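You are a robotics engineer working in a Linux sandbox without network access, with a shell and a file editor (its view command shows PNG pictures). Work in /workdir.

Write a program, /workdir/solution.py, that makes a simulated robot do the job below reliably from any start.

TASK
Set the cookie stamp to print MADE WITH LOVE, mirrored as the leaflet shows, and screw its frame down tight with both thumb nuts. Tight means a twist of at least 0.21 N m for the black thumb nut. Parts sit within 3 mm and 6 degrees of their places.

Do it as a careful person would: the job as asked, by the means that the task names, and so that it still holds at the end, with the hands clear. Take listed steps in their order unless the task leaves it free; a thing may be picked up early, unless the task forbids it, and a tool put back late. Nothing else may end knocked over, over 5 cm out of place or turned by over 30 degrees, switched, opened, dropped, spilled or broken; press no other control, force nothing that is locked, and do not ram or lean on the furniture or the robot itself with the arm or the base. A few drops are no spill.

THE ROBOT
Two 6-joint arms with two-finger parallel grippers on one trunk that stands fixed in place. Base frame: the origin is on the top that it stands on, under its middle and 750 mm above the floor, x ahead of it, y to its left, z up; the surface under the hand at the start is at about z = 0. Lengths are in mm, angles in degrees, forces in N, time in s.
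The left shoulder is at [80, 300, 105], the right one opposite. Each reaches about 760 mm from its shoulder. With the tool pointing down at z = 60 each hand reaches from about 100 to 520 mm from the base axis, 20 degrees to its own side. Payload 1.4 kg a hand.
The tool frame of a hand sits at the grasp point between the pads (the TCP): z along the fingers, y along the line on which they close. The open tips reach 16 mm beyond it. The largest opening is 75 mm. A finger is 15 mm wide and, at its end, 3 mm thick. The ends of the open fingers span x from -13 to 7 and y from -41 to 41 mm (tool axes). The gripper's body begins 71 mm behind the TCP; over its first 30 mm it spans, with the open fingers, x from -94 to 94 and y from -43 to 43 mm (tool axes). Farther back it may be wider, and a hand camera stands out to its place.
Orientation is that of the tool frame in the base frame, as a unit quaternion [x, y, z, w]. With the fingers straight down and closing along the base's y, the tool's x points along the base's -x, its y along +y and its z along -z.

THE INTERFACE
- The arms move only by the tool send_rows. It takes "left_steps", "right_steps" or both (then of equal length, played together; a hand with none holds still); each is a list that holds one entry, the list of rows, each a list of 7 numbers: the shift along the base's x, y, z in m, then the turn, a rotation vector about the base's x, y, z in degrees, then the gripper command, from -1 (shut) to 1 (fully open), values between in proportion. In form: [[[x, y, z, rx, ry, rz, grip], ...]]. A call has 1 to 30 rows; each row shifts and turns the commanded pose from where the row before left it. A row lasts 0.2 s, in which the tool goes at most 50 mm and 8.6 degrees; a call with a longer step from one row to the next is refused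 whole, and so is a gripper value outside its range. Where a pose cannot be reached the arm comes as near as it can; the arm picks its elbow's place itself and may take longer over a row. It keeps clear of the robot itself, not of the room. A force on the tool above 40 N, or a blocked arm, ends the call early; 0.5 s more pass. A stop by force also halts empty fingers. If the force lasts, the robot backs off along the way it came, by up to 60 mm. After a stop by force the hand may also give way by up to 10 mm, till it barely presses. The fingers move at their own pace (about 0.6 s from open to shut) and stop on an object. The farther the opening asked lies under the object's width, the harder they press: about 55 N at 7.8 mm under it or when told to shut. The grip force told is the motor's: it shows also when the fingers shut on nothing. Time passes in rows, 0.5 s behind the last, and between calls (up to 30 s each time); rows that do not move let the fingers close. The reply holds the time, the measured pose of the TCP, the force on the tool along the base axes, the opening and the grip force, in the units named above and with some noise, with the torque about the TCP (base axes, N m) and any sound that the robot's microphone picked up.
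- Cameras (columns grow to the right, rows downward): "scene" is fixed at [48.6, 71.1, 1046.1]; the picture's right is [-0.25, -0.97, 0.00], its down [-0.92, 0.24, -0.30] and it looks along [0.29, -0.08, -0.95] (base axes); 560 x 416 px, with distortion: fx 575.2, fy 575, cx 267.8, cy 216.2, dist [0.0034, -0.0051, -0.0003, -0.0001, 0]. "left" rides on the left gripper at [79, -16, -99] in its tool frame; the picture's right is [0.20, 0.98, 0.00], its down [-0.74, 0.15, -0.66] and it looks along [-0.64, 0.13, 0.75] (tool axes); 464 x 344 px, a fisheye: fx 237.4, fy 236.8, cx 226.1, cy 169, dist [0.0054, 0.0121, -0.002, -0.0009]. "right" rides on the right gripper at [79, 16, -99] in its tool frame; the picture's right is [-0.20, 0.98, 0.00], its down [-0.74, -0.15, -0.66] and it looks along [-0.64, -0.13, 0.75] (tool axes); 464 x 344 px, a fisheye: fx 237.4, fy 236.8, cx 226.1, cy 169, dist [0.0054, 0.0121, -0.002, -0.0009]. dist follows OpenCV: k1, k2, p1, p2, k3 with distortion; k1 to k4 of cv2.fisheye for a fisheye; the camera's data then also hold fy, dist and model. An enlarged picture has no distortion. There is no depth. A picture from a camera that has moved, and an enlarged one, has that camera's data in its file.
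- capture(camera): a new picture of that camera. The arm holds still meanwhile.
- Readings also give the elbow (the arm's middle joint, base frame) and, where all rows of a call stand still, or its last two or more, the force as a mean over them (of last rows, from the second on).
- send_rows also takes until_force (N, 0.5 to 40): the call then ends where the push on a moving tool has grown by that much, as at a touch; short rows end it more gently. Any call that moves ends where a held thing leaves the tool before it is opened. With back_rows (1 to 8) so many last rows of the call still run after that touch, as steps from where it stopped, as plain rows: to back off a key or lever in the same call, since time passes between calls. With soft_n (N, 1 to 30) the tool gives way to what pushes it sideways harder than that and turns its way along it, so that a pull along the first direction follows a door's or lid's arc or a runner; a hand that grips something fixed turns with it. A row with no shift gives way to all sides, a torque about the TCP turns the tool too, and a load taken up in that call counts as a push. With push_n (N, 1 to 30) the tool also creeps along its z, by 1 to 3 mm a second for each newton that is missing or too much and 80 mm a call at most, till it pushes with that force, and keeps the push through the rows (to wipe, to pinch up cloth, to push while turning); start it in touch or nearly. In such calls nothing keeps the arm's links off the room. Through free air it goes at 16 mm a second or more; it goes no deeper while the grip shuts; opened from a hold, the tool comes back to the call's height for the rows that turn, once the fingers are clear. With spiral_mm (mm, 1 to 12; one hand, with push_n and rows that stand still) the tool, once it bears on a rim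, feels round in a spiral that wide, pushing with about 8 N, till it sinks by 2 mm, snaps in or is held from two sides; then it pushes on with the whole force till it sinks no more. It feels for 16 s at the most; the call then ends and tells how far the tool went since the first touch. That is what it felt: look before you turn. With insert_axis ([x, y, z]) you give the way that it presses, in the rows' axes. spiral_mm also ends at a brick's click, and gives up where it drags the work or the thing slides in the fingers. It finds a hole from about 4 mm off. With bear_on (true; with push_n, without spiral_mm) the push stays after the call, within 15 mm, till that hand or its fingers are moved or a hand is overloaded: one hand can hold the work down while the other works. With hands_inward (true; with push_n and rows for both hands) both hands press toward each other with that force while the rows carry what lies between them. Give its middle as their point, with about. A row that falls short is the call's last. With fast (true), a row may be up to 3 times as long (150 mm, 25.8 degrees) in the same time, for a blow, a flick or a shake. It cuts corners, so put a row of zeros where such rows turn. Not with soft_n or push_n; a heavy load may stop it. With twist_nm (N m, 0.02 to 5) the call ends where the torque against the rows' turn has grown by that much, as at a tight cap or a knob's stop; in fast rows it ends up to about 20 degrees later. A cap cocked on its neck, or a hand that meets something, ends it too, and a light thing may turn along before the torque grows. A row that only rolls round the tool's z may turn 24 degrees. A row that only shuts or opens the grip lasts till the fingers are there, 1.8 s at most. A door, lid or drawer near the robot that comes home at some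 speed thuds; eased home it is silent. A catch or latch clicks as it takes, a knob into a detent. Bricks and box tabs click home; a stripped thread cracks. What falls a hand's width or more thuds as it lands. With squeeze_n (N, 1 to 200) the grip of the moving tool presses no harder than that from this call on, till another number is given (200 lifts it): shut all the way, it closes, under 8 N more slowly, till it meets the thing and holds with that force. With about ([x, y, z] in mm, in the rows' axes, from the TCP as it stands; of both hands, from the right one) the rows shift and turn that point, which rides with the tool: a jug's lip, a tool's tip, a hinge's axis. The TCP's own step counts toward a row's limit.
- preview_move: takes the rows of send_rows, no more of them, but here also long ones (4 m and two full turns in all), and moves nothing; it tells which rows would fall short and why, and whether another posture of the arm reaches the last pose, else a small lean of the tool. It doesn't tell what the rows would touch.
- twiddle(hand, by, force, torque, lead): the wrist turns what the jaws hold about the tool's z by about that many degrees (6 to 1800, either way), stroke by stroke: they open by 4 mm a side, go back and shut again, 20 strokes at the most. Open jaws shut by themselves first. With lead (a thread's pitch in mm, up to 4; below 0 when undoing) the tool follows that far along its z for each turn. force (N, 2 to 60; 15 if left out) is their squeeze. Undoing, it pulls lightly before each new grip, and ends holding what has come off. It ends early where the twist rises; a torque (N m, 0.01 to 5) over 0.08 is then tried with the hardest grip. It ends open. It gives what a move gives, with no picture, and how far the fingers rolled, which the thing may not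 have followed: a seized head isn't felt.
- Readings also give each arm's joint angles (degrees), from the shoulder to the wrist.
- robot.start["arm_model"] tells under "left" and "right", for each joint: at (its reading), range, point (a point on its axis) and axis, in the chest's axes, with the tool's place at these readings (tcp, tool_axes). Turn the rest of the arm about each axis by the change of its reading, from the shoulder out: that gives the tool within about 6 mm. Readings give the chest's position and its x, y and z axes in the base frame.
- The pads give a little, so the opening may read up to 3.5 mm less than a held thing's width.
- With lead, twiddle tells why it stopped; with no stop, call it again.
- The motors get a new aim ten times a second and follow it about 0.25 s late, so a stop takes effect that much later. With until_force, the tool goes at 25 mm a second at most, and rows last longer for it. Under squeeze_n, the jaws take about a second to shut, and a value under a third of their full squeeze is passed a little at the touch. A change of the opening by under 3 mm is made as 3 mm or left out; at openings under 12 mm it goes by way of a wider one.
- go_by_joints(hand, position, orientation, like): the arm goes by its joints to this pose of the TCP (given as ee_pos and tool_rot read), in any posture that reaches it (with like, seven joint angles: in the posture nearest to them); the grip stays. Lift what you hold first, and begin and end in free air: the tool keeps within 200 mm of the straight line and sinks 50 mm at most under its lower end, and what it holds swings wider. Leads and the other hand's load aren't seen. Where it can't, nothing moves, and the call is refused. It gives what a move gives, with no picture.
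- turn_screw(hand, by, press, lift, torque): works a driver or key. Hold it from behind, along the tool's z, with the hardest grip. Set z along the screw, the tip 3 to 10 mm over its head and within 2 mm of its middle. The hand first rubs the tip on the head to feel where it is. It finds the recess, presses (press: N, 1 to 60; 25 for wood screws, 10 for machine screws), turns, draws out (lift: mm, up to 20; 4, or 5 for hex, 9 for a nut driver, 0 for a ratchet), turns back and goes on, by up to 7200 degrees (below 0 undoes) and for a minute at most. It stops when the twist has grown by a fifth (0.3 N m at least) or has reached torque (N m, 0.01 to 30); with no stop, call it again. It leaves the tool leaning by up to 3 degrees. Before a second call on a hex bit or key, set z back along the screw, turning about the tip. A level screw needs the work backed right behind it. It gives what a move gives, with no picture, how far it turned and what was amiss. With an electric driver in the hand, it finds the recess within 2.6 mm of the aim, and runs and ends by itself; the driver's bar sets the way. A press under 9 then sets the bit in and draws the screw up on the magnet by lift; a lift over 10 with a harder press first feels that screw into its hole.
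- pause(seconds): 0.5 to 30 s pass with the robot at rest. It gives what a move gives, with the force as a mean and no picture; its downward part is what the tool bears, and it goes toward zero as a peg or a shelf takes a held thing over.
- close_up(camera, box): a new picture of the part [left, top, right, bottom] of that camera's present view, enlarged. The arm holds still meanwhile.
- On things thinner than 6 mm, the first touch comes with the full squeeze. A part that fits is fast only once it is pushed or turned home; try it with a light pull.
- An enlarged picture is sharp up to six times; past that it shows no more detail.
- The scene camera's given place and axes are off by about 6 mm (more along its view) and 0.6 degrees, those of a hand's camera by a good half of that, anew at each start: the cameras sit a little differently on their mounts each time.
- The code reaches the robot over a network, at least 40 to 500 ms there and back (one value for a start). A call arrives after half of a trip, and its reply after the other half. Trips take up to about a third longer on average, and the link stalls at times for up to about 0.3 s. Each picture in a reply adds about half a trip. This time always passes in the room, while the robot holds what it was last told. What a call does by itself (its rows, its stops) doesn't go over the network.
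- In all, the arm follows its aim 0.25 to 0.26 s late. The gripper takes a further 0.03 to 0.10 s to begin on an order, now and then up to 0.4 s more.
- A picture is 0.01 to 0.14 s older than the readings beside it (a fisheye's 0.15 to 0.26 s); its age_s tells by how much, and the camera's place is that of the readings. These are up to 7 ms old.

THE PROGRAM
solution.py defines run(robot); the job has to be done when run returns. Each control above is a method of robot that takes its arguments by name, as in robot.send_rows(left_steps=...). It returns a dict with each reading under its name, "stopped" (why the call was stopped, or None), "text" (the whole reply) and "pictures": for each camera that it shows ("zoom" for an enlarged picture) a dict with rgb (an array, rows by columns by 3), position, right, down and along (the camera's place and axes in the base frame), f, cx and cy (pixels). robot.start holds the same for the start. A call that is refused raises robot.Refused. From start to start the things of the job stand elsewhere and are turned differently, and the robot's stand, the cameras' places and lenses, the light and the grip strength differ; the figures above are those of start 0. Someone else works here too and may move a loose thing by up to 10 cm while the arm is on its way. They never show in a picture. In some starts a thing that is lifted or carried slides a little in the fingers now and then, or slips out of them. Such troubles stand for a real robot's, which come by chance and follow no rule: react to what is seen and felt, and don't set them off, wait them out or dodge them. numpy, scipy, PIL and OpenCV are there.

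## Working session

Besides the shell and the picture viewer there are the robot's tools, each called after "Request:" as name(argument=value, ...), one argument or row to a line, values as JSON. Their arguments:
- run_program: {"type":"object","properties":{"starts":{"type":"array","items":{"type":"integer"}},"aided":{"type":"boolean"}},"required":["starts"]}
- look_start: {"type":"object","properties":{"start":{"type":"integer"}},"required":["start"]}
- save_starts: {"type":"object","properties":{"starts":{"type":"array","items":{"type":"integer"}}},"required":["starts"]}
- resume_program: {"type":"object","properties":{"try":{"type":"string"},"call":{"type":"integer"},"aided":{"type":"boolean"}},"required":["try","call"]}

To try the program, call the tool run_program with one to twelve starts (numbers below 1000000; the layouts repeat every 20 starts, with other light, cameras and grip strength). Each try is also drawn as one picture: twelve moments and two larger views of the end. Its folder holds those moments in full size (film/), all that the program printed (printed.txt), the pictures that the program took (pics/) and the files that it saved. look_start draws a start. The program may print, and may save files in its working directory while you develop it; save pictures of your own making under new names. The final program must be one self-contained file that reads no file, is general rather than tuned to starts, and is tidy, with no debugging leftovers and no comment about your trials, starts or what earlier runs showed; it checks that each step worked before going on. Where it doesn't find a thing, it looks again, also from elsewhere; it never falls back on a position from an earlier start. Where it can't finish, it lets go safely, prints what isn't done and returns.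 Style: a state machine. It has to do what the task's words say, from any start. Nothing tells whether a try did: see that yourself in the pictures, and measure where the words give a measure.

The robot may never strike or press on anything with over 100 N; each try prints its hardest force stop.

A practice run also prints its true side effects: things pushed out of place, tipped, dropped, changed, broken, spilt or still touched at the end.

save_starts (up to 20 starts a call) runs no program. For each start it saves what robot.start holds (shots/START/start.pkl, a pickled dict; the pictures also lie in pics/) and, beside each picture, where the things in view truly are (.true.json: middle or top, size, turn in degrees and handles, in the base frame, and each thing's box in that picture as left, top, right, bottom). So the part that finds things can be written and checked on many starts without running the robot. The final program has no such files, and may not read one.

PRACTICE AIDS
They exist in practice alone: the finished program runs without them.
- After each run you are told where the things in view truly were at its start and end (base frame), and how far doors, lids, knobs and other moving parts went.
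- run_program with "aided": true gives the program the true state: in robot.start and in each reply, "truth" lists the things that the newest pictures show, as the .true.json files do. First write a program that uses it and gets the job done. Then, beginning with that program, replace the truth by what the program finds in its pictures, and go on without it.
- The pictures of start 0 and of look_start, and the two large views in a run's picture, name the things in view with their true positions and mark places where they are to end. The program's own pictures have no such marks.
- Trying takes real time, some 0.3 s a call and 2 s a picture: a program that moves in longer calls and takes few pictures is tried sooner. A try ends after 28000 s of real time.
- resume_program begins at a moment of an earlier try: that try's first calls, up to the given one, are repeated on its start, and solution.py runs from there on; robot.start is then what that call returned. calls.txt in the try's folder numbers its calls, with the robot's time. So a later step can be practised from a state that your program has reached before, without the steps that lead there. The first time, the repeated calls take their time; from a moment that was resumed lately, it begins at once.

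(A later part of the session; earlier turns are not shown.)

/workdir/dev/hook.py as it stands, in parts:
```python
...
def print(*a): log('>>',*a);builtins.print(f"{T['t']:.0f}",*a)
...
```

Request:
run_program(
  starts=[108,100,102,105,111,113,114,117,118,106,112,109],
)

```text
start 108: the program ran to its end; ended at 2107 s after 888 calls; force stops 0; side effects: none; picture: runs/023_start108/film.png
truly, at the start (base frame, mm): cookie stamp block middle [311.0, 5.0, 22.0], turned -166.0 degrees; letter m tile middle [497.0, 244.0, 12.0], turned -150.0 degrees; letter a tile middle [345.0, 334.0, 16.0], turned -90.0 degrees; letter d tile middle [515.0, 322.0, 9.0], turned 173.0 degrees; letter e tile middle [343.0, 401.0, 16.0], turned 25.0 degrees; letter m tile middle [364.0, 108.0, 8.0], turned 173.0 degrees; letter i tile middle [420.0, 137.0, 12.0], turned -179.0 degrees; letter t tile middle [456.0, 279.0, 16.0], turned 140.0 degrees; letter h tile middle [335.0, 228.0, 16.0], turned 48.0 degrees; letter l tile middle [443.0, 386.0, 16.0], turned -22.0 degrees; letter o tile middle [394.0, 298.0, 16.0], turned -134.0 degrees; letter v tile middle [495.0, 157.0, 12.0], turned 31.0 degrees; letter e tile middle [292.0, 350.0, 12.0], turned 70.0 degrees; fluted stamp frame middle [428.0, -285.0, 21.0], turned -96.0 degrees; black thumb nut middle [284.0, -209.0, 8.0], turned -109.0 degrees; black thumb nut middle [339.0, -323.0, 18.0], turned 94.0 degrees
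truly, at the end (base frame, mm): cookie stamp block middle [311.0, 6.0, 22.0], turned -166.0 degrees; letter m tile middle [287.0, -35.0, 31.0], turned -166.0 degrees; letter a tile middle [308.0, -29.0, 31.0], turned -166.0 degrees; letter d tile middle [329.0, -24.0, 31.0], turned -166.0 degrees; letter e tile middle [334.0, 47.0, 31.0], turned -166.0 degrees; letter m tile middle [279.0, -2.0, 31.0], turned 14.0 degrees; letter i tile middle [300.0, 4.0, 31.0], turned -166.0 degrees; letter t tile middle [321.0, 9.0, 31.0], turned -166.0 degrees; letter h tile middle [342.0, 14.0, 31.0], turned 14.0 degrees; letter l tile middle [271.0, 31.0, 31.0], turned -166.0 degrees; letter o tile middle [292.0, 37.0, 31.0], turned -166.0 degrees; letter v tile middle [313.0, 42.0, 31.0], turned -166.0 degrees; letter e tile middle [350.0, -19.0, 31.0], turned -166.0 degrees; fluted stamp frame middle [312.0, 6.0, 39.0], turned -166.0 degrees; black thumb nut middle [400.0, 29.0, 39.0], turned 28.0 degrees; black thumb nut middle [221.0, -16.0, 39.0], turned 25.0 degrees
259 Setback: the tile E is not where it was.
334 The tile E is on the block.
396 The tile A is on the block.
449 The tile M is on the block.
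479 Setback: the fingers do not get around the tile with its letter hidden.
775 The tile D is on the block.
835 The tile H is on the block.
891 The tile T is on the block.
934 The tile I is on the block.
1042 The tile M is on the block.
1093 The tile E is on the block.
1184 The tile V is on the block.
1235 The tile O is on the block.
1277 The tile L is on the block.
1357 The frame is on the block.
1397 The thumb nut is on the block.
1705 The thumb nut is tight.
1758 The thumb nut is on the block.
2092 The thumb nut is tight.
2107 The stamp is set and screwed down.

start 100: the program ran to its end; ended at 1799 s after 845 calls; force stops 0; side effects: none; picture: runs/023_start100/film.png
truly, at the start (base frame, mm): cookie stamp block middle [303.0, -115.0, 22.0], turned -80.0 degrees; letter m tile middle [292.0, 234.0, 16.0], turned 45.0 degrees; letter a tile middle [402.0, 35.0, 12.0], turned -114.0 degrees; letter d tile middle [380.0, 302.0, 16.0], turned 39.0 degrees; letter e tile middle [243.0, 278.0, 12.0], turned -104.0 degrees; letter m tile middle [356.0, 181.0, 16.0], turned 70.0 degrees; letter i tile middle [471.0, 60.0, 8.0], turned -96.0 degrees; letter t tile middle [280.0, 291.0, 16.0], turned -119.0 degrees; letter h tile middle [243.0, 154.0, 12.0], turned 169.0 degrees; letter l tile middle [410.0, 165.0, 16.0], turned -123.0 degrees; letter o tile middle [271.0, 190.0, 16.0], turned 89.0 degrees; letter v tile middle [339.0, 137.0, 16.0], turned 129.0 degrees; letter e tile middle [447.0, 263.0, 12.0], turned -88.0 degrees; fluted stamp frame middle [382.0, -365.0, 21.0], turned -90.0 degrees; black thumb nut middle [273.0, -378.0, 18.0], turned 142.0 degrees; black thumb nut middle [265.0, -436.0, 18.0], turned -105.0 degrees
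truly, at the end (base frame, mm): cookie stamp block middle [302.0, -115.0, 22.0], turned -80.0 degrees; letter m tile middle [308.0, -147.0, 31.0], turned 100.0 degrees; letter a tile middle [337.0, -120.0, 31.0], turned -80.0 degrees; letter d tile middle [333.0, -99.0, 31.0], turned -80.0 degrees; letter e tile middle [330.0, -78.0, 31.0], turned -80.0 degrees; letter m tile middle [341.0, -141.0, 31.0], turned -80.0 degrees; letter t tile middle [300.0, -105.0, 31.0], turned -80.0 degrees; letter h tile middle [296.0, -84.0, 31.0], turned 100.0 degrees; letter l tile middle [274.0, -153.0, 31.0], turned -79.0 degrees; letter o tile middle [271.0, -132.0, 31.0], turned 99.0 degrees; letter v tile middle [267.0, -111.0, 31.0], turned -80.0 degrees; letter e tile middle [263.0, -90.0, 31.0], turned -80.0 degrees; fluted stamp frame middle [302.0, -115.0, 39.0], turned -80.0 degrees; black thumb nut middle [286.0, -25.0, 39.0], turned 172.0 degrees; black thumb nut middle [319.0, -206.0, 39.0], turned -66.0 degrees; stamp parts board middle [345.0, -365.0, 5.0], turned -90.0 degrees
284 The tile E is on the block.
333 The tile D is on the block.
378 The tile A is on the block.
474 The tile M is on the block.
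516 The tile H is on the block.
608 The tile T is on the block.
676 The tile M is on the block.
829 The tile I is on the block.
882 The tile E is on the block.
971 The tile V is on the block.
1021 The tile O is on the block.
1071 The tile L is on the block.
1122 The frame is on the block.
1176 The thumb nut is on the block.
1456 The thumb nut is tight.
1505 The thumb nut is on the block.
1783 The thumb nut is tight.
1799 The stamp is set and screwed down.

start 102: the program ran to its end; ended at 1465 s after 729 calls; force stops 0; side effects: none; picture: runs/023_start102/film.png
truly, at the start (base frame, mm): cookie stamp block middle [265.0, 29.0, 22.0], turned 6.0 degrees; letter m tile middle [243.0, 249.0, 12.0], turned -16.0 degrees; letter a tile middle [279.0, 297.0, 16.0], turned -24.0 degrees; letter d tile middle [297.0, 376.0, 16.0], turned 146.0 degrees; letter e tile middle [351.0, 132.0, 12.0], turned 143.0 degrees; letter m tile middle [371.0, 435.0, 12.0], turned 107.0 degrees; letter i tile middle [405.0, 134.0, 12.0], turned -63.0 degrees; letter t tile middle [448.0, 233.0, 12.0], turned 49.0 degrees; letter h tile middle [446.0, 175.0, 12.0], turned -70.0 degrees; letter l tile middle [351.0, 228.0, 16.0], turned -76.0 degrees; letter o tile middle [302.0, 236.0, 16.0], turned 26.0 degrees; letter v tile middle [283.0, 127.0, 12.0], turned -88.0 degrees; letter e tile middle [265.0, 435.0, 12.0], turned 131.0 degrees; fluted stamp frame middle [376.0, -269.0, 21.0], turned -94.0 degrees; black thumb nut middle [244.0, -275.0, 18.0], turned -118.0 degrees; black thumb nut middle [280.0, -175.0, 18.0], turned 34.0 degrees
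truly, at the end (base frame, mm): cookie stamp block middle [265.0, 29.0, 22.0], turned 5.0 degrees; letter m tile middle [236.0, -7.0, 31.0], turned -175.0 degrees; letter a tile middle [257.0, -5.0, 31.0], turned -175.0 degrees; letter d tile middle [279.0, -3.0, 31.0], turned -175.0 degrees; letter m tile middle [232.0, 27.0, 31.0], turned 5.0 degrees; letter i tile middle [254.0, 29.0, 31.0], turned -175.0 degrees; letter t tile middle [275.0, 31.0, 31.0], turned -175.0 degrees; letter h tile middle [296.0, 33.0, 31.0], turned 5.0 degrees; letter l tile middle [230.0, 60.0, 31.0], turned -175.0 degrees; letter o tile middle [251.0, 62.0, 31.0], turned 5.0 degrees; letter e tile middle [300.0, -1.0, 31.0], turned -175.0 degrees; fluted stamp frame middle [265.0, 30.0, 39.0], turned -175.0 degrees; black thumb nut middle [356.0, 38.0, 39.0], turned -45.0 degrees; black thumb nut middle [173.0, 21.0, 39.0], turned -16.0 degrees; letter k tile middle [345.0, 383.0, 16.0], turned 90.0 degrees; letter y tile middle [395.0, 334.0, 16.0], turned -90.0 degrees
238 The tile E is on the block.
275 The tile D is on the block.
316 The tile A is on the block.
359 The tile M is on the block.
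397 The tile H is on the block.
461 The tile T is on the block.
520 The tile I is on the block.
560 The tile M is on the block.
602 The tile E is on the block.
647 The tile V is on the block.
686 The tile O is on the block.
726 The tile L is on the block.
795 The frame is on the block.
841 The thumb nut is on the block.
1125 The thumb nut is tight.
1172 The thumb nut is on the block.
1452 The thumb nut is tight.
1465 The stamp is set and screwed down.

start 105: the program ran to its end; ended at 1886 s after 924 calls; force stops 0; side effects: none; picture: runs/023_start105/film.png
truly, at the start (base frame, mm): cookie stamp block middle [331.0, -14.0, 22.0], turned -49.0 degrees; letter m tile middle [340.0, 371.0, 16.0], turned -33.0 degrees; letter a tile middle [383.0, 288.0, 16.0], turned -49.0 degrees; letter d tile middle [275.0, 262.0, 9.0], turned -167.0 degrees; letter e tile middle [391.0, 177.0, 16.0], turned 177.0 degrees; letter m tile middle [345.0, 285.0, 16.0], turned -90.0 degrees; letter i tile middle [495.0, 233.0, 12.0], turned -106.0 degrees; letter t tile middle [338.0, 225.0, 16.0], turned -146.0 degrees; letter h tile middle [404.0, 138.0, 12.0], turned 11.0 degrees; letter l tile middle [453.0, 298.0, 16.0], turned -10.0 degrees; letter o tile middle [409.0, 243.0, 16.0], turned 26.0 degrees; letter v tile middle [345.0, 187.0, 16.0], turned -90.0 degrees; letter e tile middle [356.0, 330.0, 16.0], turned -144.0 degrees; fluted stamp frame middle [436.0, -329.0, 21.0], turned -180.0 degrees; black thumb nut middle [403.0, -215.0, 18.0], turned 162.0 degrees; black thumb nut middle [292.0, -281.0, 18.0], turned 169.0 degrees
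truly, at the end (base frame, mm): cookie stamp block middle [330.0, -13.0, 22.0], turned -49.0 degrees; letter m tile middle [351.0, -38.0, 31.0], turned 131.0 degrees; letter a tile middle [363.0, 1.0, 31.0], turned -49.0 degrees; letter d tile middle [349.0, 17.0, 31.0], turned -49.0 degrees; letter e tile middle [335.0, 33.0, 31.0], turned -49.0 degrees; letter m tile middle [376.0, -15.0, 31.0], turned -49.0 degrees; letter i tile middle [337.0, -21.0, 31.0], turned -49.0 degrees; letter t tile middle [323.0, -5.0, 31.0], turned -49.0 degrees; letter h tile middle [309.0, 11.0, 31.0], turned -49.0 degrees; letter l tile middle [325.0, -60.0, 31.0], turned -49.0 degrees; letter o tile middle [311.0, -44.0, 31.0], turned -49.0 degrees; letter v tile middle [297.0, -27.0, 31.0], turned -49.0 degrees; letter e tile middle [283.0, -11.0, 31.0], turned -50.0 degrees; fluted stamp frame middle [330.0, -12.0, 39.0], turned -49.0 degrees; black thumb nut middle [390.0, -83.0, 39.0], turned 53.0 degrees; black thumb nut middle [270.0, 56.0, 39.0], turned -157.0 degrees
301 The tile E is on the block.
406 The tile A is on the block.
447 The tile M is on the block.
456 Setback: the tile with its letter hidden needs another grasp.
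547 The tile D is on the block.
590 The tile H is on the block.
677 The tile T is on the block.
729 The tile I is on the block.
818 The tile M is on the block.
912 The tile E is on the block.
951 The tile V is on the block.
1003 The tile O is on the block.
1051 The tile L is on the block.
1144 The frame is on the block.
1200 The thumb nut is on the block.
1504 The thumb nut is tight.
1551 The thumb nut is on the block.
1866 The thumb nut is tight.
1886 The stamp is set and screwed down.

start 111: the program ran to its end; ended at 1798 s after 844 calls; force stops 0; side effects: none; picture: runs/023_start111/film.png
truly, at the start (base frame, mm): cookie stamp block middle [379.0, -41.0, 22.0], turned -86.0 degrees; letter m tile middle [300.0, 384.0, 12.0], turned -165.0 degrees; letter a tile middle [442.0, 322.0, 16.0], turned -178.0 degrees; letter d tile middle [276.0, 310.0, 9.0], turned -157.0 degrees; letter e tile middle [345.0, 333.0, 16.0], turned -90.0 degrees; letter m tile middle [398.0, 228.0, 16.0], turned 86.0 degrees; letter i tile middle [447.0, 384.0, 12.0], turned -52.0 degrees; letter t tile middle [461.0, 234.0, 16.0], turned -62.0 degrees; letter h tile middle [354.0, 398.0, 12.0], turned -130.0 degrees; letter l tile middle [330.0, 221.0, 16.0], turned 51.0 degrees; letter o tile middle [352.0, 282.0, 16.0], turned -126.0 degrees; letter v tile middle [390.0, 116.0, 16.0], turned 46.0 degrees; letter e tile middle [489.0, 85.0, 12.0], turned -159.0 degrees; fluted stamp frame middle [432.0, -315.0, 21.0], turned -90.0 degrees; black thumb nut middle [281.0, -192.0, 8.0], turned -93.0 degrees; black thumb nut middle [307.0, -325.0, 18.0], turned -6.0 degrees
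truly, at the end (base frame, mm): cookie stamp block middle [379.0, -41.0, 22.0], turned -87.0 degrees; letter m tile middle [414.0, -72.0, 31.0], turned -87.0 degrees; letter a tile middle [413.0, -50.0, 31.0], turned -87.0 degrees; letter d tile middle [412.0, -29.0, 31.0], turned -87.0 degrees; letter e tile middle [410.0, -7.0, 31.0], turned -87.0 degrees; letter m tile middle [380.0, -74.0, 31.0], turned 93.0 degrees; letter i tile middle [379.0, -52.0, 31.0], turned -87.0 degrees; letter t tile middle [378.0, -31.0, 31.0], turned -87.0 degrees; letter h tile middle [376.0, -9.0, 31.0], turned 93.0 degrees; letter l tile middle [346.0, -75.0, 31.0], turned -87.0 degrees; letter o tile middle [345.0, -54.0, 31.0], turned 93.0 degrees; letter v tile middle [344.0, -32.0, 31.0], turned -87.0 degrees; letter e tile middle [343.0, -11.0, 31.0], turned -87.0 degrees; fluted stamp frame middle [378.0, -42.0, 39.0], turned 93.0 degrees; black thumb nut middle [373.0, 50.0, 39.0], turned 72.0 degrees; black thumb nut middle [384.0, -133.0, 39.0], turned 43.0 degrees
267 The tile E is on the block.
351 The tile A is on the block.
459 The tile M is on the block.
596 The tile D is on the block.
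646 The tile H is on the block.
705 The tile T is on the block.
755 The tile I is on the block.
812 The tile M is on the block.
826 Setback: the tile E is not where it was.
906 The tile E is on the block.
959 The tile V is on the block.
1007 The tile O is on the block.
1049 The tile L is on the block.
1112 The frame is on the block.
1156 The thumb nut is on the block.
1438 The thumb nut is tight.
1481 The thumb nut is on the block.
1781 The thumb nut is tight.
1798 The stamp is set and screwed down.

start 113: the program ran to its end; ended at 2156 s after 934 calls; force stops 0; side effects: none; picture: runs/023_start113/film.png
truly, at the start (base frame, mm): cookie stamp block middle [282.0, -136.0, 22.0], turned 17.0 degrees; letter m tile middle [272.0, 21.0, 16.0], turned 171.0 degrees; letter a tile middle [293.0, 216.0, 16.0], turned 79.0 degrees; letter d tile middle [444.0, 248.0, 12.0], turned 98.0 degrees; letter e tile middle [297.0, 147.0, 16.0], turned 66.0 degrees; letter m tile middle [403.0, 100.0, 16.0], turned -138.0 degrees; letter i tile middle [244.0, 186.0, 12.0], turned 72.0 degrees; letter t tile middle [359.0, 80.0, 16.0], turned -15.0 degrees; letter h tile middle [445.0, 18.0, 12.0], turned 4.0 degrees; letter l tile middle [250.0, 284.0, 12.0], turned -6.0 degrees; letter o tile middle [406.0, 246.0, 16.0], turned 141.0 degrees; letter v tile middle [445.0, 175.0, 12.0], turned -39.0 degrees; letter e tile middle [295.0, 86.0, 16.0], turned -90.0 degrees; fluted stamp frame middle [384.0, -403.0, 21.0], turned -89.0 degrees; black thumb nut middle [277.0, -394.0, 18.0], turned -178.0 degrees; black thumb nut middle [271.0, -308.0, 18.0], turned 150.0 degrees
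truly, at the end (base frame, mm): cookie stamp block middle [281.0, -136.0, 22.0], turned 17.0 degrees; letter m tile middle [250.0, -145.0, 31.0], turned 16.0 degrees; letter a tile middle [280.0, -172.0, 31.0], turned -164.0 degrees; letter d tile middle [301.0, -165.0, 31.0], turned -164.0 degrees; letter e tile middle [321.0, -159.0, 31.0], turned -164.0 degrees; letter m tile middle [259.0, -177.0, 31.0], turned -164.0 degrees; letter i tile middle [271.0, -139.0, 31.0], turned 16.0 degrees; letter t tile middle [291.0, -133.0, 31.0], turned -163.0 degrees; letter h tile middle [312.0, -126.0, 31.0], turned 17.0 degrees; letter l tile middle [240.0, -112.0, 31.0], turned -164.0 degrees; letter o tile middle [261.0, -106.0, 31.0], turned 17.0 degrees; letter e tile middle [302.0, -94.0, 31.0], turned -164.0 degrees; fluted stamp frame middle [281.0, -136.0, 39.0], turned 16.0 degrees; black thumb nut middle [369.0, -109.0, 39.0], turned 148.0 degrees; stamp parts board middle [347.0, -404.0, 5.0], turned -89.0 degrees; yellow t-shirt middle [414.0, 422.0, 32.0], its own corners (two of the hem, then the upper outer ends) [[410.0, 501.0, 1.0], [418.0, 429.0, 1.0], [316.0, 373.0, 1.0], [491.0, 477.0, 1.0]], the middle of its top edge [392.0, 338.0, 5.0], 20% lying open
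320 The tile E is on the block.
418 The tile D is on the block.
511 The tile A is on the block.
580 The tile M is on the block.
636 The tile H is on the block.
695 The tile T is on the block.
727 Setback: the fingers do not get around the tile I.
821 The tile I is on the block.
875 The tile M is on the block.
936 The tile E is on the block.
1024 The tile V is on the block.
1081 The tile O is on the block.
1140 The tile L is on the block.
1274 The frame is on the block.
1316 The thumb nut is on the block.
1749 The thumb nut is tight.
1800 The thumb nut is on the block.
2138 The thumb nut is tight.
2156 The stamp is set and screwed down.

start 114: the program ran to its end; ended at 1848 s after 871 calls; force stops 0; side effects: none; picture: runs/023_start114/film.png
truly, at the start (base frame, mm): cookie stamp block middle [255.0, -109.0, 22.0], turned -15.0 degrees; letter m tile middle [248.0, 252.0, 12.0], turned -1.0 degrees; letter a tile middle [295.0, 234.0, 16.0], turned -90.0 degrees; letter d tile middle [394.0, 184.0, 16.0], turned -118.0 degrees; letter e tile middle [258.0, 334.0, 12.0], turned -5.0 degrees; letter m tile middle [274.0, 291.0, 16.0], turned 73.0 degrees; letter i tile middle [474.0, 296.0, 8.0], turned 101.0 degrees; letter t tile middle [403.0, 140.0, 16.0], turned -53.0 degrees; letter h tile middle [242.0, 201.0, 12.0], turned -65.0 degrees; letter l tile middle [358.0, 34.0, 12.0], turned 151.0 degrees; letter o tile middle [346.0, 103.0, 16.0], turned 102.0 degrees; letter v tile middle [313.0, 36.0, 12.0], turned -146.0 degrees; letter e tile middle [282.0, 100.0, 16.0], turned -85.0 degrees; fluted stamp frame middle [359.0, -365.0, 21.0], turned -81.0 degrees; black thumb nut middle [258.0, -319.0, 18.0], turned -72.0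 degrees; black thumb nut middle [232.0, -384.0, 18.0], turned 8.0 degrees
truly, at the end (base frame, mm): cookie stamp block middle [256.0, -109.0, 22.0], turned -16.0 degrees; letter m tile middle [286.0, -117.0, 31.0], turned 164.0 degrees; letter a tile middle [275.0, -79.0, 31.0], turned -16.0 degrees; letter d tile middle [254.0, -73.0, 31.0], turned -16.0 degrees; letter e tile middle [234.0, -67.0, 31.0], turned -16.0 degrees; letter m tile middle [296.0, -85.0, 31.0], turned -16.0 degrees; letter i tile middle [266.0, -111.0, 31.0], turned -16.0 degrees; letter t tile middle [245.0, -105.0, 31.0], turned -16.0 degrees; letter h tile middle [225.0, -100.0, 31.0], turned -16.0 degrees; letter l tile middle [277.0, -150.0, 31.0], turned -16.0 degrees; letter o tile middle [256.0, -144.0, 31.0], turned 164.0 degrees; letter v tile middle [236.0, -138.0, 31.0], turned -16.0 degrees; letter e tile middle [215.0, -132.0, 31.0], turned -16.0 degrees; fluted stamp frame middle [256.0, -108.0, 39.0], turned 164.0 degrees; black thumb nut middle [344.0, -134.0, 39.0], turned -94.0 degrees; black thumb nut middle [167.0, -83.0, 39.0], turned 85.0 degrees
279 The tile E is on the block.
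322 The tile D is on the block.
368 The tile A is on the block.
431 The tile M is on the block.
484 The tile H is on the block.
564 The tile T is on the block.
657 The tile M is on the block.
809 The tile I is on the block.
850 The tile E is on the block.
910 The tile V is on the block.
958 The tile O is on the block.
1039 The tile L is on the block.
1087 The frame is on the block.
1098 Setback: the thumb nut is not where it was.
1206 The thumb nut is on the block.
1488 The thumb nut is tight.
1560 The thumb nut is on the block.
1836 The thumb nut is tight.
1848 The stamp is set and screwed down.

start 117: the program ran to its end; ended at 1611 s after 764 calls; force stops 0; side effects: none; picture: runs/023_start117/film.png
truly, at the start (base frame, mm): cookie stamp block middle [321.0, 36.0, 22.0], turned -3.0 degrees; letter m tile middle [445.0, 285.0, 16.0], turned -90.0 degrees; letter a tile middle [378.0, 304.0, 16.0], turned -4.0 degrees; letter d tile middle [498.0, 385.0, 12.0], turned -88.0 degrees; letter e tile middle [404.0, 195.0, 16.0], turned -138.0 degrees; letter m tile middle [295.0, 334.0, 12.0], turned -87.0 degrees; letter i tile middle [329.0, 139.0, 12.0], turned -85.0 degrees; letter t tile middle [293.0, 283.0, 12.0], turned -129.0 degrees; letter h tile middle [473.0, 431.0, 12.0], turned 100.0 degrees; letter l tile middle [343.0, 407.0, 16.0], turned -94.0 degrees; letter o tile middle [292.0, 241.0, 12.0], turned 11.0 degrees; letter v tile middle [367.0, 186.0, 16.0], turned -157.0 degrees; letter e tile middle [330.0, 202.0, 16.0], turned 10.0 degrees; fluted stamp frame middle [438.0, -258.0, 21.0], turned -93.0 degrees; black thumb nut middle [309.0, -195.0, 18.0], turned -128.0 degrees; black thumb nut middle [320.0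, -359.0, 18.0], turned -110.0 degrees
truly, at the end (base frame, mm): cookie stamp block middle [320.0, 40.0, 22.0], turned -2.0 degrees; letter m tile middle [352.0, 38.0, 31.0], turned 178.0 degrees; letter a tile middle [331.0, 73.0, 31.0], turned -2.0 degrees; letter d tile middle [310.0, 74.0, 31.0], turned -2.0 degrees; letter e tile middle [289.0, 75.0, 31.0], turned -2.0 degrees; letter m tile middle [353.0, 72.0, 31.0], turned -2.0 degrees; letter i tile middle [330.0, 39.0, 31.0], turned -2.0 degrees; letter t tile middle [309.0, 40.0, 31.0], turned -2.0 degrees; letter h tile middle [287.0, 41.0, 31.0], turned 178.0 degrees; letter l tile middle [351.0, 4.0, 31.0], turned -2.0 degrees; letter o tile middle [329.0, 6.0, 31.0], turned -2.0 degrees; letter v tile middle [308.0, 6.0, 31.0], turned -2.0 degrees; letter e tile middle [286.0, 7.0, 31.0], turned -2.0 degrees; fluted stamp frame middle [320.0, 39.0, 39.0], turned -2.0 degrees; black thumb nut middle [412.0, 37.0, 39.0], turned 101.0 degrees; black thumb nut middle [228.0, 42.0, 39.0], turned -140.0 degrees
277 The tile E is on the block.
322 The tile D is on the block.
372 The tile A is on the block.
412 The tile M is on the block.
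457 The tile H is on the block.
504 The tile T is on the block.
542 The tile I is on the block.
610 The tile M is on the block.
655 The tile E is on the block.
744 The tile V is on the block.
786 The tile O is on the block.
840 The tile L is on the block.
905 The frame is on the block.
946 The thumb nut is on the block.
1256 The thumb nut is tight.
1306 The thumb nut is on the block.
1598 The thumb nut is tight.
1611 The stamp is set and screwed down.

start 118: the program ran to its end; ended at 2078 s after 930 calls; force stops 0; side effects: none; picture: runs/023_start118/film.png
truly, at the start (base frame, mm): cookie stamp block middle [351.0, -44.0, 22.0], turned 13.0 degrees; letter m tile middle [415.0, 243.0, 16.0], turned 44.0 degrees; letter a tile middle [394.0, 300.0, 16.0], turned -159.0 degrees; letter d tile middle [436.0, 176.0, 16.0], turned -64.0 degrees; letter e tile middle [324.0, 337.0, 16.0], turned 139.0 degrees; letter m tile middle [493.0, 365.0, 12.0], turned 10.0 degrees; letter i tile middle [509.0, 225.0, 9.0], turned 3.0 degrees; letter t tile middle [394.0, 175.0, 16.0], turned -44.0 degrees; letter h tile middle [292.0, 109.0, 12.0], turned 129.0 degrees; letter l tile middle [389.0, 86.0, 12.0], turned 34.0 degrees; letter o tile middle [323.0, 167.0, 16.0], turned -145.0 degrees; letter v tile middle [294.0, 222.0, 12.0], turned 66.0 degrees; letter e tile middle [392.0, 383.0, 12.0], turned 160.0 degrees; fluted stamp frame middle [503.0, -357.0, 20.0], turned 168.0 degrees; black thumb nut middle [313.0, -273.0, 18.0], turned 40.0 degrees; black thumb nut middle [298.0, -214.0, 13.0], turned -81.0 degrees
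truly, at the end (base frame, mm): cookie stamp block middle [350.0, -49.0, 22.0], turned 10.0 degrees; letter m tile middle [318.0, -55.0, 31.0], turned 11.0 degrees; letter a tile middle [345.0, -85.0, 31.0], turned -170.0 degrees; letter d tile middle [367.0, -81.0, 31.0], turned -170.0 degrees; letter e tile middle [388.0, -77.0, 31.0], turned -170.0 degrees; letter m tile middle [324.0, -88.0, 31.0], turned -170.0 degrees; letter i tile middle [339.0, -51.0, 31.0], turned 10.0 degrees; letter t tile middle [360.0, -47.0, 31.0], turned -170.0 degrees; letter h tile middle [382.0, -44.0, 31.0], turned -170.0 degrees; letter l tile middle [312.0, -22.0, 31.0], turned -170.0 degrees; letter o tile middle [333.0, -18.0, 31.0], turned -170.0 degrees; letter v tile middle [354.0, -14.0, 31.0], turned -170.0 degrees; letter e tile middle [376.0, -10.0, 31.0], turned -170.0 degrees; fluted stamp frame middle [349.0, -50.0, 39.0], turned -170.0 degrees; black thumb nut middle [441.0, -33.0, 39.0], turned 55.0 degrees; black thumb nut middle [260.0, -66.0, 39.0], turned -133.0 degrees
298 The tile E is on the block.
352 The tile D is on the block.
411 The tile A is on the block.
457 The tile M is on the block.
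514 The tile H is on the block.
567 The tile T is on the block.
625 The tile M is on the block.
785 The tile I is on the block.
832 The tile E is on the block.
928 The tile V is on the block.
935 Setback: the tile O is not where it was.
1020 The tile L is on the block.
1129 The tile O is on the block.
1204 The frame is on the block.
1256 The thumb nut is on the block.
1562 The thumb nut is tight.
1605 The thumb nut is on the block.
2059 The thumb nut is tight.
2078 The stamp is set and screwed down.

start 106: the program ran to its end; ended at 2267 s after 1012 calls; force stops 0; side effects: none; picture: runs/023_start106/film.png
truly, at the start (base frame, mm): cookie stamp block middle [423.0, -56.0, 22.0], turned -99.0 degrees; letter m tile middle [338.0, 324.0, 16.0], turned -154.0 degrees; letter a tile middle [293.0, 297.0, 12.0], turned -135.0 degrees; letter d tile middle [523.0, 242.0, 8.0], turned 94.0 degrees; letter e tile middle [496.0, 349.0, 12.0], turned -131.0 degrees; letter m tile middle [455.0, 316.0, 16.0], turned -88.0 degrees; letter i tile middle [395.0, 235.0, 16.0], turned -90.0 degrees; letter t tile middle [432.0, 253.0, 16.0], turned 82.0 degrees; letter h tile middle [380.0, 196.0, 16.0], turned -78.0 degrees; letter l tile middle [490.0, 93.0, 12.0], turned -107.0 degrees; letter o tile middle [334.0, 153.0, 16.0], turned -142.0 degrees; letter v tile middle [334.0, 194.0, 16.0], turned -113.0 degrees; letter e tile middle [363.0, 384.0, 12.0], turned 88.0 degrees; fluted stamp frame middle [499.0, -344.0, 21.0], turned -3.0 degrees; black thumb nut middle [327.0, -231.0, 18.0], turned -10.0 degrees; black thumb nut middle [294.0, -319.0, 12.0], turned -51.0 degrees
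truly, at the end (base frame, mm): cookie stamp block middle [418.0, -51.0, 22.0], turned -96.0 degrees; letter m tile middle [415.0, -83.0, 31.0], turned 84.0 degrees; letter a tile middle [451.0, -65.0, 31.0], turned -96.0 degrees; letter d tile middle [453.0, -44.0, 31.0], turned -96.0 degrees; letter e tile middle [388.0, -16.0, 31.0], turned -96.0 degrees; letter m tile middle [449.0, -87.0, 31.0], turned -96.0 degrees; letter i tile middle [417.0, -62.0, 31.0], turned -96.0 degrees; letter t tile middle [419.0, -41.0, 31.0], turned -96.0 degrees; letter h tile middle [421.0, -19.0, 31.0], turned -96.0 degrees; letter l tile middle [381.0, -80.0, 31.0], turned -96.0 degrees; letter o tile middle [383.0, -59.0, 31.0], turned 84.0 degrees; letter v tile middle [385.0, -37.0, 31.0], turned -96.0 degrees; letter e tile middle [455.0, -23.0, 31.0], turned -96.0 degrees; fluted stamp frame middle [418.0, -52.0, 39.0], turned 84.0 degrees; black thumb nut middle [427.0, 41.0, 39.0], turned -24.0 degrees; black thumb nut middle [409.0, -143.0, 38.0], turned -97.0 degrees
290 The tile E is on the block.
380 The tile A is on the block.
392 Setback: the tile M is not where it was.
535 The tile M is on the block.
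712 The tile D is on the block.
768 The tile H is on the block.
874 The tile T is on the block.
926 The tile I is on the block.
982 The tile M is on the block.
1110 The tile E is on the block.
1163 The tile V is on the block.
1207 The tile O is on the block.
1305 The tile L is on the block.
1384 The frame is on the block.
1446 The thumb nut is on the block.
1839 The thumb nut is tight.
1898 The thumb nut is on the block.
2250 The thumb nut is tight.
2267 The stamp is set and screwed down.

start 112: the program ran to its end; ended at 1895 s after 917 calls; force stops 0; side effects: none; picture: runs/023_start112/film.png
truly, at the start (base frame, mm): cookie stamp block middle [395.0, 39.0, 22.0], turned -89.0 degrees; letter m tile middle [327.0, 325.0, 16.0], turned 44.0 degrees; letter a tile middle [351.0, 418.0, 16.0], turned 106.0 degrees; letter d tile middle [497.0, 218.0, 12.0], turned 7.0 degrees; letter e tile middle [442.0, 442.0, 16.0], turned -1.0 degrees; letter m tile middle [386.0, 327.0, 16.0], turned -110.0 degrees; letter i tile middle [294.0, 266.0, 12.0], turned 118.0 degrees; letter t tile middle [498.0, 343.0, 12.0], turned -128.0 degrees; letter h tile middle [278.0, 444.0, 9.0], turned -4.0 degrees; letter l tile middle [303.0, 186.0, 12.0], turned 100.0 degrees; letter o tile middle [516.0, 469.0, 9.0], turned 177.0 degrees; letter v tile middle [433.0, 327.0, 16.0], turned 34.0 degrees; letter e tile middle [440.0, 280.0, 16.0], turned -149.0 degrees; fluted stamp frame middle [438.0, -224.0, 21.0], turned -89.0 degrees; black thumb nut middle [287.0, -150.0, 11.0], turned 81.0 degrees; black thumb nut middle [350.0, -278.0, 18.0], turned -8.0 degrees
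truly, at the end (base frame, mm): cookie stamp block middle [396.0, 39.0, 22.0], turned -88.0 degrees; letter m tile middle [431.0, 8.0, 31.0], turned -88.0 degrees; letter a tile middle [430.0, 30.0, 31.0], turned -89.0 degrees; letter d tile middle [429.0, 51.0, 31.0], turned -88.0 degrees; letter e tile middle [361.0, 71.0, 31.0], turned -88.0 degrees; letter m tile middle [397.0, 8.0, 31.0], turned 91.0 degrees; letter i tile middle [397.0, 29.0, 31.0], turned 92.0 degrees; letter t tile middle [396.0, 50.0, 31.0], turned -89.0 degrees; letter h tile middle [395.0, 72.0, 31.0], turned -89.0 degrees; letter l tile middle [363.0, 7.0, 31.0], turned -89.0 degrees; letter o tile middle [363.0, 28.0, 31.0], turned -89.0 degrees; letter v tile middle [362.0, 50.0, 31.0], turned -88.0 degrees; letter e tile middle [429.0, 73.0, 31.0], turned -89.0 degrees; fluted stamp frame middle [396.0, 40.0, 39.0], turned -89.0 degrees; black thumb nut middle [394.0, 131.0, 39.0], turned 13.0 degrees; black thumb nut middle [399.0, -53.0, 39.0], turned -20.0 degrees
261 The tile E is on the block.
313 The tile D is on the block.
371 The tile A is on the block.
418 The tile M is on the block.
514 The tile T is on the block.
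573 The tile I is on the block.
628 The tile M is on the block.
732 The tile H is on the block.
778 The tile E is on the block.
831 The tile V is on the block.
924 The tile L is on the block.
1090 The tile O is on the block.
1192 The frame is on the block.
1245 The thumb nut is on the block.
1508 The thumb nut is tight.
1534 Setback: the thumb nut is not seen in the fingers.
1619 The thumb nut is on the block.
1875 The thumb nut is tight.
1894 The stamp is set and screwed down.

start 109: the program ran to its end; ended at 1704 s after 801 calls; force stops 0; side effects: none; picture: runs/023_start109/film.png
truly, at the start (base frame, mm): cookie stamp block middle [291.0, -64.0, 22.0], turned -155.0 degrees; letter m tile middle [447.0, 363.0, 12.0], turned 119.0 degrees; letter a tile middle [287.0, 247.0, 16.0], turned 85.0 degrees; letter d tile middle [296.0, 316.0, 16.0], turned -100.0 degrees; letter e tile middle [259.0, 383.0, 12.0], turned -58.0 degrees; letter m tile middle [243.0, 178.0, 12.0], turned -1.0 degrees; letter i tile middle [242.0, 144.0, 12.0], turned -82.0 degrees; letter t tile middle [382.0, 192.0, 16.0], turned -113.0 degrees; letter h tile middle [353.0, 297.0, 16.0], turned -31.0 degrees; letter l tile middle [448.0, 181.0, 12.0], turned -1.0 degrees; letter o tile middle [402.0, 232.0, 16.0], turned -113.0 degrees; letter v tile middle [369.0, 85.0, 12.0], turned -96.0 degrees; letter e tile middle [249.0, 94.0, 12.0], turned -139.0 degrees; fluted stamp frame middle [389.0, -313.0, 21.0], turned -88.0 degrees; black thumb nut middle [271.0, -194.0, 12.0], turned 2.0 degrees; black thumb nut middle [270.0, -397.0, 18.0], turned 33.0 degrees
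truly, at the end (base frame, mm): cookie stamp block middle [291.0, -64.0, 22.0], turned -155.0 degrees; letter m tile middle [276.0, -108.0, 31.0], turned -155.0 degrees; letter a tile middle [295.0, -99.0, 31.0], turned -155.0 degrees; letter d tile middle [315.0, -90.0, 31.0], turned -155.0 degrees; letter e tile middle [334.0, -81.0, 31.0], turned -155.0 degrees; letter m tile middle [261.0, -77.0, 31.0], turned 25.0 degrees; letter i tile middle [281.0, -68.0, 31.0], turned -155.0 degrees; letter t tile middle [301.0, -59.0, 31.0], turned -155.0 degrees; letter h tile middle [320.0, -50.0, 31.0], turned -155.0 degrees; letter l tile middle [247.0, -46.0, 31.0], turned -155.0 degrees; letter o tile middle [267.0, -37.0, 31.0], turned 25.0 degrees; letter v tile middle [286.0, -28.0, 31.0], turned -155.0 degrees; letter e tile middle [305.0, -19.0, 31.0], turned -155.0 degrees; fluted stamp frame middle [290.0, -63.0, 39.0], turned -155.0 degrees; black thumb nut middle [374.0, -25.0, 39.0], turned -54.0 degrees; black thumb nut middle [207.0, -102.0, 39.0], turned 38.0 degrees
260 The tile E is on the block.
307 The tile D is on the block.
360 The tile A is on the block.
423 The tile M is on the block.
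481 The tile H is on the block.
525 The tile T is on the block.
563 The tile I is on the block.
611 The tile M is on the block.
656 The tile E is on the block.
695 The tile V is on the block.
747 The tile O is on the block.
802 The tile L is on the block.
878 The frame is on the block.
978 The thumb nut is on the block.
1267 The thumb nut is tight.
1312 The thumb nut is on the block.
1686 The thumb nut is tight.
1704 The stamp is set and screwed down.
```

```bash
cd /workdir && diff -rq src data/src_023; ls shots/0 shots/0/pics; python - <<'EOF'
import json,glob
y=[]
for n in range(20):
    for f in sorted(glob.glob(f'/workdir/shots/{n}/pics/*.true.json')):
        d=json.load(open(f));T=d if isinstance(d,list) else d.get('things',d)
        b=[t for t in T if 'block' in json.dumps(t)]
        if b:
            if n==0: print(b[0]); print({k for t in T for k in t})
            y.append((n,[v for k,v in b[0].items() if 'turn' in k]));break
print(y)
EOF
```

```text
shots/0:
pics
start.pkl

shots/0/pics:
000_left.json
000_left.png
000_left.true.json
000_right.json
000_right.png
000_right.true.json
000_scene.json
000_scene.png
000_scene.true.json
{'name': 'cookie stamp block', 'centre': [303.0, -115.0, 22.0], 'size': [220.0, 125.0, 44.0], 'yaw': -80.0, 'tilt': 0, 'foot_top_z': [0.0, 44.0], 'box': [-27, -25, 17, 35]}
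{'box', 'centre', 'name', 'size', 'yaw', 'tilt', 'foot_top_z'}
[(0, []), (1, []), (2, []), (3, []), (4, []), (5, []), (6, []), (7, []), (8, []), (9, []), (10, []), (11, []), (12, []), (13, []), (14, []), (15, []), (16, []), (17, []), (18, []), (19, [])]
```

```bash
cd /workdir && for r in runs/023_start*; do echo "$r oor=$(grep -c 'out of reach' $r/log.txt) stops=$(grep 'call send_rows' $r/log.txt | grep -v 'None' | grep -vic 'twist\|torque') $(tail -1 $r/log.txt | cut -c1-70)"; done; for s in 108 113 112; do grep -n -B9 "Setback: the fingers do not\|not seen in the fingers" runs/023_start$s/log.txt | cut -c1-130; done
```

```text
runs/023_start100 oor=0 stops=0 [1799s c845] END cpu 41.302905279 real 3702.952135324478 rss 206
runs/023_start102 oor=0 stops=0 [1465s c729] END cpu 28.115820302 real 3308.6568722724915 rss 201
runs/023_start105 oor=0 stops=0 [1886s c924] END cpu 40.71513785 real 3799.5146720409393 rss 204
runs/023_start106 oor=0 stops=0 [2267s c1012] END cpu 49.648658212 real 4175.131362438202 rss 204
runs/023_start108 oor=0 stops=0 [2107s c888] END cpu 47.240170281 real 4009.824620962143 rss 205
runs/023_start109 oor=0 stops=0 [1704s c801] END cpu 37.81865982 real 3614.33425617218 rss 205
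runs/023_start111 oor=0 stops=0 [1798s c844] END cpu 43.592785366 real 3740.956136703491 rss 202
runs/023_start112 oor=0 stops=0 [1894s c917] END cpu 43.949780273 real 3836.0933289527893 rss 201
runs/023_start113 oor=0 stops=0 [2156s c934] END cpu 41.593674506 real 4011.3881466388702 rss 203
runs/023_start114 oor=0 stops=0 [1848s c871] END cpu 56.412195936 real 3780.7411086559296 rss 205
runs/023_start117 oor=0 stops=0 [1611s c764] END cpu 34.140933283 real 3323.992552280426 rss 208
runs/023_start118 oor=1 stops=0 [2078s c930] END cpu 46.958633577 real 3850.1362011432648 rss 213
151-[449s c205] STATE 205
152-[449s c205] PICK tile with its letter hidden [487.1 342.9  10.4] 347 left (18.0, [0.11, 0.02, -0.99]) cpu 21
153-[458s c207]     settle left [ 2.3  0.1  1.8  0.5  0.3 -0.2] F [-0.7  0.9  0.3]
154-[458s c208]     fit#81 tile with its letter hidden 0.97/147 [489.1 342.7   5.9] yaw -152.5 lean 90.5
155-[462s c210]     settle left [ 2.7 -2.   2.3  0.2  1.   0. ] F [-0.9  1.   1.1]
156-[467s c211]     settle left [-1.5 -1.7 -0.3  0.1 -0.4  0.4] F [ 0.8 -0.1 -0.5]
157-[471s c212]     settle left [-1.6 -1.7 -2.1  0.1 -0.6  0.4] F [1.1 0.6 0.5]
158-[475s c213]     settle left [-2.1 -1.2 -2.4  0.1 -0.7  0.3] F [-2.2  0.4 -0.6]
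159-[479s c214]     settle left [-1.4 -1.2 -3.6  0.1 -0.4  0.3] F [-0.6  0.5 -0.3]
160:[479s c214] >> Setback: the fingers do not get around the tile with its letter hidden.
268-[695s c317] STATE 317
269-[695s c317] PICK tile I [252.  185.8   0.1] 24 right (13.7, [0.1, 0.33, -0.94]) cpu 17
270-[705s c319]     settle right [ 1.8 -0.7  5.2 -0.   0.7  0.1] F [ 0.2  0.2 -0.4]
271-[705s c320]     fit#108 tile I 0.84/223 [250.2 187.    2. ] yaw 72.0 lean 1.1
272-[710s c322]     settle right [ 0.4 -1.8  0.5  0.2 -0.1  0.5] F [-1.9 -3.9 -2.3]
273-[714s c323]     settle right [-0.6 -2.3 -1.8  0.3 -0.1  0.5] F [1.9 4.2 0.2]
274-[718s c324]     settle right [ 2.6 -2.2  1.3  0.3  0.3  0.4] F [1.2 2.2 0.6]
275-[723s c325]     settle right [ 2.  -1.8  2.5  0.1  0.2  0.4] F [-1.1  0.6 -0.5]
276-[727s c326]     settle right [ 2.7 -1.7  1.3  0.1  0.5  0.4] F [-0.7 -1.9 -0.8]
277:[727s c326] >> Setback: the fingers do not get around the tile I.
732-[1517s c749]     settle right [ 2.2  0.1  0.6 -0.1  0.6 -1.8] F [1.1 0.7 0.3]
733-[1517s c750]     fit#261 thumb nut 0.77/132 [ 280.3 -162.5   16.2] yaw -99.4 lean 37.1
734-[1521s c752]     settle right [ 1.9  2.  -0.4 -0.3  0.7 -0.3] F [-1.9  0.   4.5]
735-[1525s c753]     settle right [ 2.3 -0.6  0.1  0.1  0.2  0.2] F [-2.7 -0.5  4.3]
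736-[1529s c754]     settle right [ 0.2  1.2 -0.1 -0.1  0.1 -0.2] F [-0.8  2.4  3.9]
737-[1531s c755]     grip (0, 30) 23.7 tool [ 278.4 -160.4   23.7] F [0.3 0.7 1.3]
738-[1534s c757]     fit#262 thumb nut 0.34/123 [ 270.8 -156.3   58.8] yaw -99.3 lean 38.1
739-[1534s c757]     fit#263 thumb nut 0.34/122 [ 270.9 -156.5   58.7] yaw -98.9 lean 38.4
740-[1534s c757]       refit moved [-0.4  0.3  0.6  0.  -0.1  0. ]
741:[1534s c757] >> Setback: the thumb nut is not seen in the fingers.
```

```bash
cd /workdir && python - <<'EOF'
import json,glob
y=[]
for n in range(20):
    for f in sorted(glob.glob(f'/workdir/shots/{n}/pics/*.true.json')):
        d=json.load(open(f));T=d if isinstance(d,list) else d.get('things',d)
        b=[t for t in T if 'block' in t['name']]
        if b: y.append(b[0]['yaw']);break
print(sorted(y))
EOF
sed -n 160,200p runs/023_start108/log.txt | grep -v "fit#.*block" | cut -c1-130; sed -n 741,775p runs/023_start112/log.txt | cut -c1-130; python dev/show.py a.png 023_start112:261,262
```

```text
[-177.0, -170.0, -166.0, -155.0, -149.0, -99.0, -91.0, -89.0, -86.0, -85.0, -80.0, -80.0, -49.0, -41.0, -15.0, -3.0, 6.0, 13.0, 17.0, 53.0]
[479s c214] >> Setback: the fingers do not get around the tile with its letter hidden.
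[488s c217] overviews # 82
[496s c221] overviews # 84
[496s c221] things block[311, 15, 22] tray[383, 298, 6] leaflet[643, 30, 109]31 tile H[322, 238, 14] tile O[379, 313, 14] tile A[3
[496s c221] STATE 221
[496s c221] PICK tile with its letter hidden [489.1 342.7   9.2] 344 left (18.0, [-0.01, -0.0, -1.0]) cpu 23
[510s c224]     settle left [-0.8 -0.6  2.4  0.2  0.1  0.1] F [-0.9 -0.2 -1.1]
[510s c225]     fit#85 tile with its letter hidden 0.95/153 [489.8 342.9   6.7] yaw 99.2 lean 90.1
[515s c227]     settle left [ 1.1 -1.2  1.9  0.3  0.1  0.3] F [-4.1 -0.3 -2.5]
[519s c228]     settle left [ 0.4 -1.2  3.1  0.3  0.2  0.2] F [ 0.   1.  -1.8]
[523s c229]     settle left [ 0.5 -1.2  1.9  0.3  0.1  0.2] F [-0.8  0.6 -1.5]
[525s c230]     grip (0, 25) 17.3 tool [497.  340.9  18.7] F [-4.2  0.8  0.2]
[528s c232]     fit#86 tile with its letter hidden 0.81/36 [489.5 341.6  45. ] yaw 13.1 lean 89.5
[528s c232]       refit moved [ 1.1  0.  -0.   0.1  0.   0.1]
[528s c232]     held vs grasp [-1.2  0.  -0.4 -0.1 -0.3  0.1]
[540s c235]     settle left [ 0.8  0.6 -3.1  0.2 -0.5  0.2] F [-0.2 -0.8 -0.5]
[544s c237]     settle left [ 0.8 -0.2 -2.2  0.1 -0.4  0.1] F [ 0.4  1.6 -1.1]
[546s c238]     touch_down above aim 5.5
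[549s c240]     grip (27,) 26.9 tool [166.1 -15.1  25.4] F [-0.3 -0.1  0.6]
[554s c243]     fit#87 tile with its letter hidden 0.51/198 [165.1 -18.4   6.2] yaw 59.6 lean 4.5
[563s c246]     fit#88 tile with its letter hidden 0.52/155 [169.  -13.8 -11. ] yaw 59.0 lean 4.0
[568s c248]     fit#89 tile with its letter hidden 0.27/187 [169.8 -18.8  -5.1] yaw 50.2 lean 4.7
[568s c248]     fit#90 tile with its letter hidden 0.93/506 [171.1  -9.3   9.6] yaw -118.2 lean 89.0
[568s c248] STATE 248
[568s c248] PICK tile with its letter hidden [359.  132.   10.8] 350 left (17.8, [-0.01, 0.01, -1.0]) cpu 25
[580s c250]     settle left [ 1.5  1.1 -1.2 -0.7  0.  -0.1] F [-0.7  0.9  0.1]
[580s c251]     fit#91 tile with its letter hidden 0.90/178 [357.9 134.2   6.9] yaw -3.3 lean 98.5
[584s c253]     settle left [ 0.9 -0.1 -1.  -0.1 -0.4 -0. ] F [-1.3 -0.6  0.4]
[586s c254]     grip (0, 25) 17.7 tool [358.3 124.1  19.8] F [ 0.7 -0.7  1.3]
[588s c256]     fit#92 tile with its letter hidden 0.80/92 [359.4 133.9  41.5] yaw -3.3 lean 98.2
[588s c256]       refit moved [-0.1  1.1 -0.2 -0.3 -0.  -0.1]
[588s c256]     held vs grasp [-0.5  0.1  0.2 -0.1  0.6  0. ]
[602s c259]     settle left [ 1.3 -0.4  3.8  0.2  0.7  0.5] F [ 0.5 -3.1  0.7]
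[606s c261]     settle left [-1.3 -1.1 -1.4  0.4  0.1  0.2] F [ 0.8 -2.6  1.2]
[608s c262]     touch_down above aim 3.4
[611s c264]     grip (27,) 27.5 tool [ 189.6 -101.4   23.4] F [-0.5 -1.5 -0.6]
[624s c268]     fit#93 tile with its letter hidden 0.58/177 [188.9 -97.9   1. ] yaw 120.9 lean 2.9
[633s c271]     fit#94 tile with its letter hidden 0.61/198 [188.  -96.9  -2.3] yaw 29.7 lean 7.6
[637s c273]     fit#95 tile with its letter hidden 0.53/195 [ 190.9 -101.9   11.9] yaw 120.1 lean 2.9
[637s c273]     fit#96 tile with its letter hidden 0.94/435 [ 193.4 -107.5   11.7] yaw -150.1 lean 98.5
[1534s c757] >> Setback: the thumb nut is not seen in the fingers.
[1535s c758]     grip (0, 30) 23.7 tool [ 269.  -154.5   65.9] F [ 1.3 -0.9 -2.3]
[1540s c760] overviews # 264
[1540s c760]     fit#265 block 1.00/97 [403.7  23.6  29.6] yaw -90.1 lean 1.8
[1542s c762] overviews # 266
[1542s c762]     fit#267 block 1.00/85 [403.5  24.3  29.4] yaw -90.7 lean 0.6
[1546s c764] overviews # 268
[1546s c764]     fit#269 block 1.00/190 [400.4  29.8  19.7] yaw -90.3 lean 1.6
[1557s c767]     settle right [-2.9  3.2 -1.6  1.  -1.2  0.6] F [ 0.4  0.1 -0.2]
[1560s c769]     settle right [-1.2 -0.2 -0.5  0.3 -0.3  0.4] F [0.7 0.8 0.6]
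[1562s c770]     touch_down above aim 6.4
[1564s c772]     grip (33,) 33.8 tool [196.6 -23.1  24.9] F [0.9 1.2 0.3]
[1566s c774]     fit#270 thumb nut 0.92/173 [188.1 -20.3  16.2] yaw 149.9 lean 1.8
[1566s c774] STATE 774
[1566s c774] PICK thumb nut [188.1 -20.3  15.1] 10 left (24.4, [-0.02, 0.03, -1.0]) cpu 38
[1580s c777]     settle left [ 0.6  1.1 -3.  -0.7 -0.1  0.6] F [ 0.  -0.6  0.3]
[1580s c778]     fit#271 thumb nut 0.97/193 [190.9 -22.4  15.3] yaw 149.7 lean 1.0
[1584s c780]     settle left [ 2.  -1.  -1.4  0.  -0.4  0.4] F [-0.9  1.6 -1.1]
[1588s c781]     settle left [ 0.  -1.6 -1.3  0.   0.   0.5] F [ 0.4 -0.3 -0.2]
[1591s c782]     settle left [-0.7 -1.6 -0.1  0.1 -0.   0.4] F [ 0.7 -0.2  0.3]
[1593s c783]     grip (0, 30) 23.7 tool [190.9 -24.1  22.9] F [ 1.  -0.2 -0.4]
[1595s c785]     fit#272 thumb nut 0.90/126 [189.8 -22.8  42.3] yaw 149.4 lean 1.0
[1595s c785]       refit moved [ 0.1 -0.1 -0.5 -0.   0.3  0. ]
[1595s c785]     held vs grasp [ 0.8  0.1  0.7 -0.  -0.2 -0. ]
[1603s c787]     settle left [-0.9  1.3  1.1 -0.4  0.   0. ] F [ 0.7 -0.5 -0.6]
[1603s c788]     fit#273 thumb nut 0.98/124 [401.  123.5  75.3] yaw -150.4 lean 0.5
[1603s c788]       refit moved [ 0.1 -0.1  0.1 -0.   0.3  0. ]
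[1603s c788]     held vs grasp [ 0.8  0.1  0.6 -0.1 -0.5 -0.1]
[1603s c789]     fit#274 block 0.99/168 [400.8  24.1  27.8] yaw -90.8 lean 0.1
[1606s c790]     settle left [ 0.8 -0.1  1.  -0.2  0.1  0.2] F [ 0.9 -0.6  0.2]
[1606s c791]     fit#275 block 1.00/163 [401.3  24.5  27.6] yaw -90.9 lean 0.1
[1610s c792]     settle left [ 1.6 -0.6 -0.5  0.1  0.   0.1] F [ 1.8 -0.1  0.3]
[1610s c793]     fit#276 block 1.00/163 [400.   23.3  27.6] yaw -91.2 lean 0.0
[1610s c793]     lined up [ 0.2 -0.1 -0.  -0.  -0.1  0.1]
[1612s c794]     touch_down above aim 3.7
```

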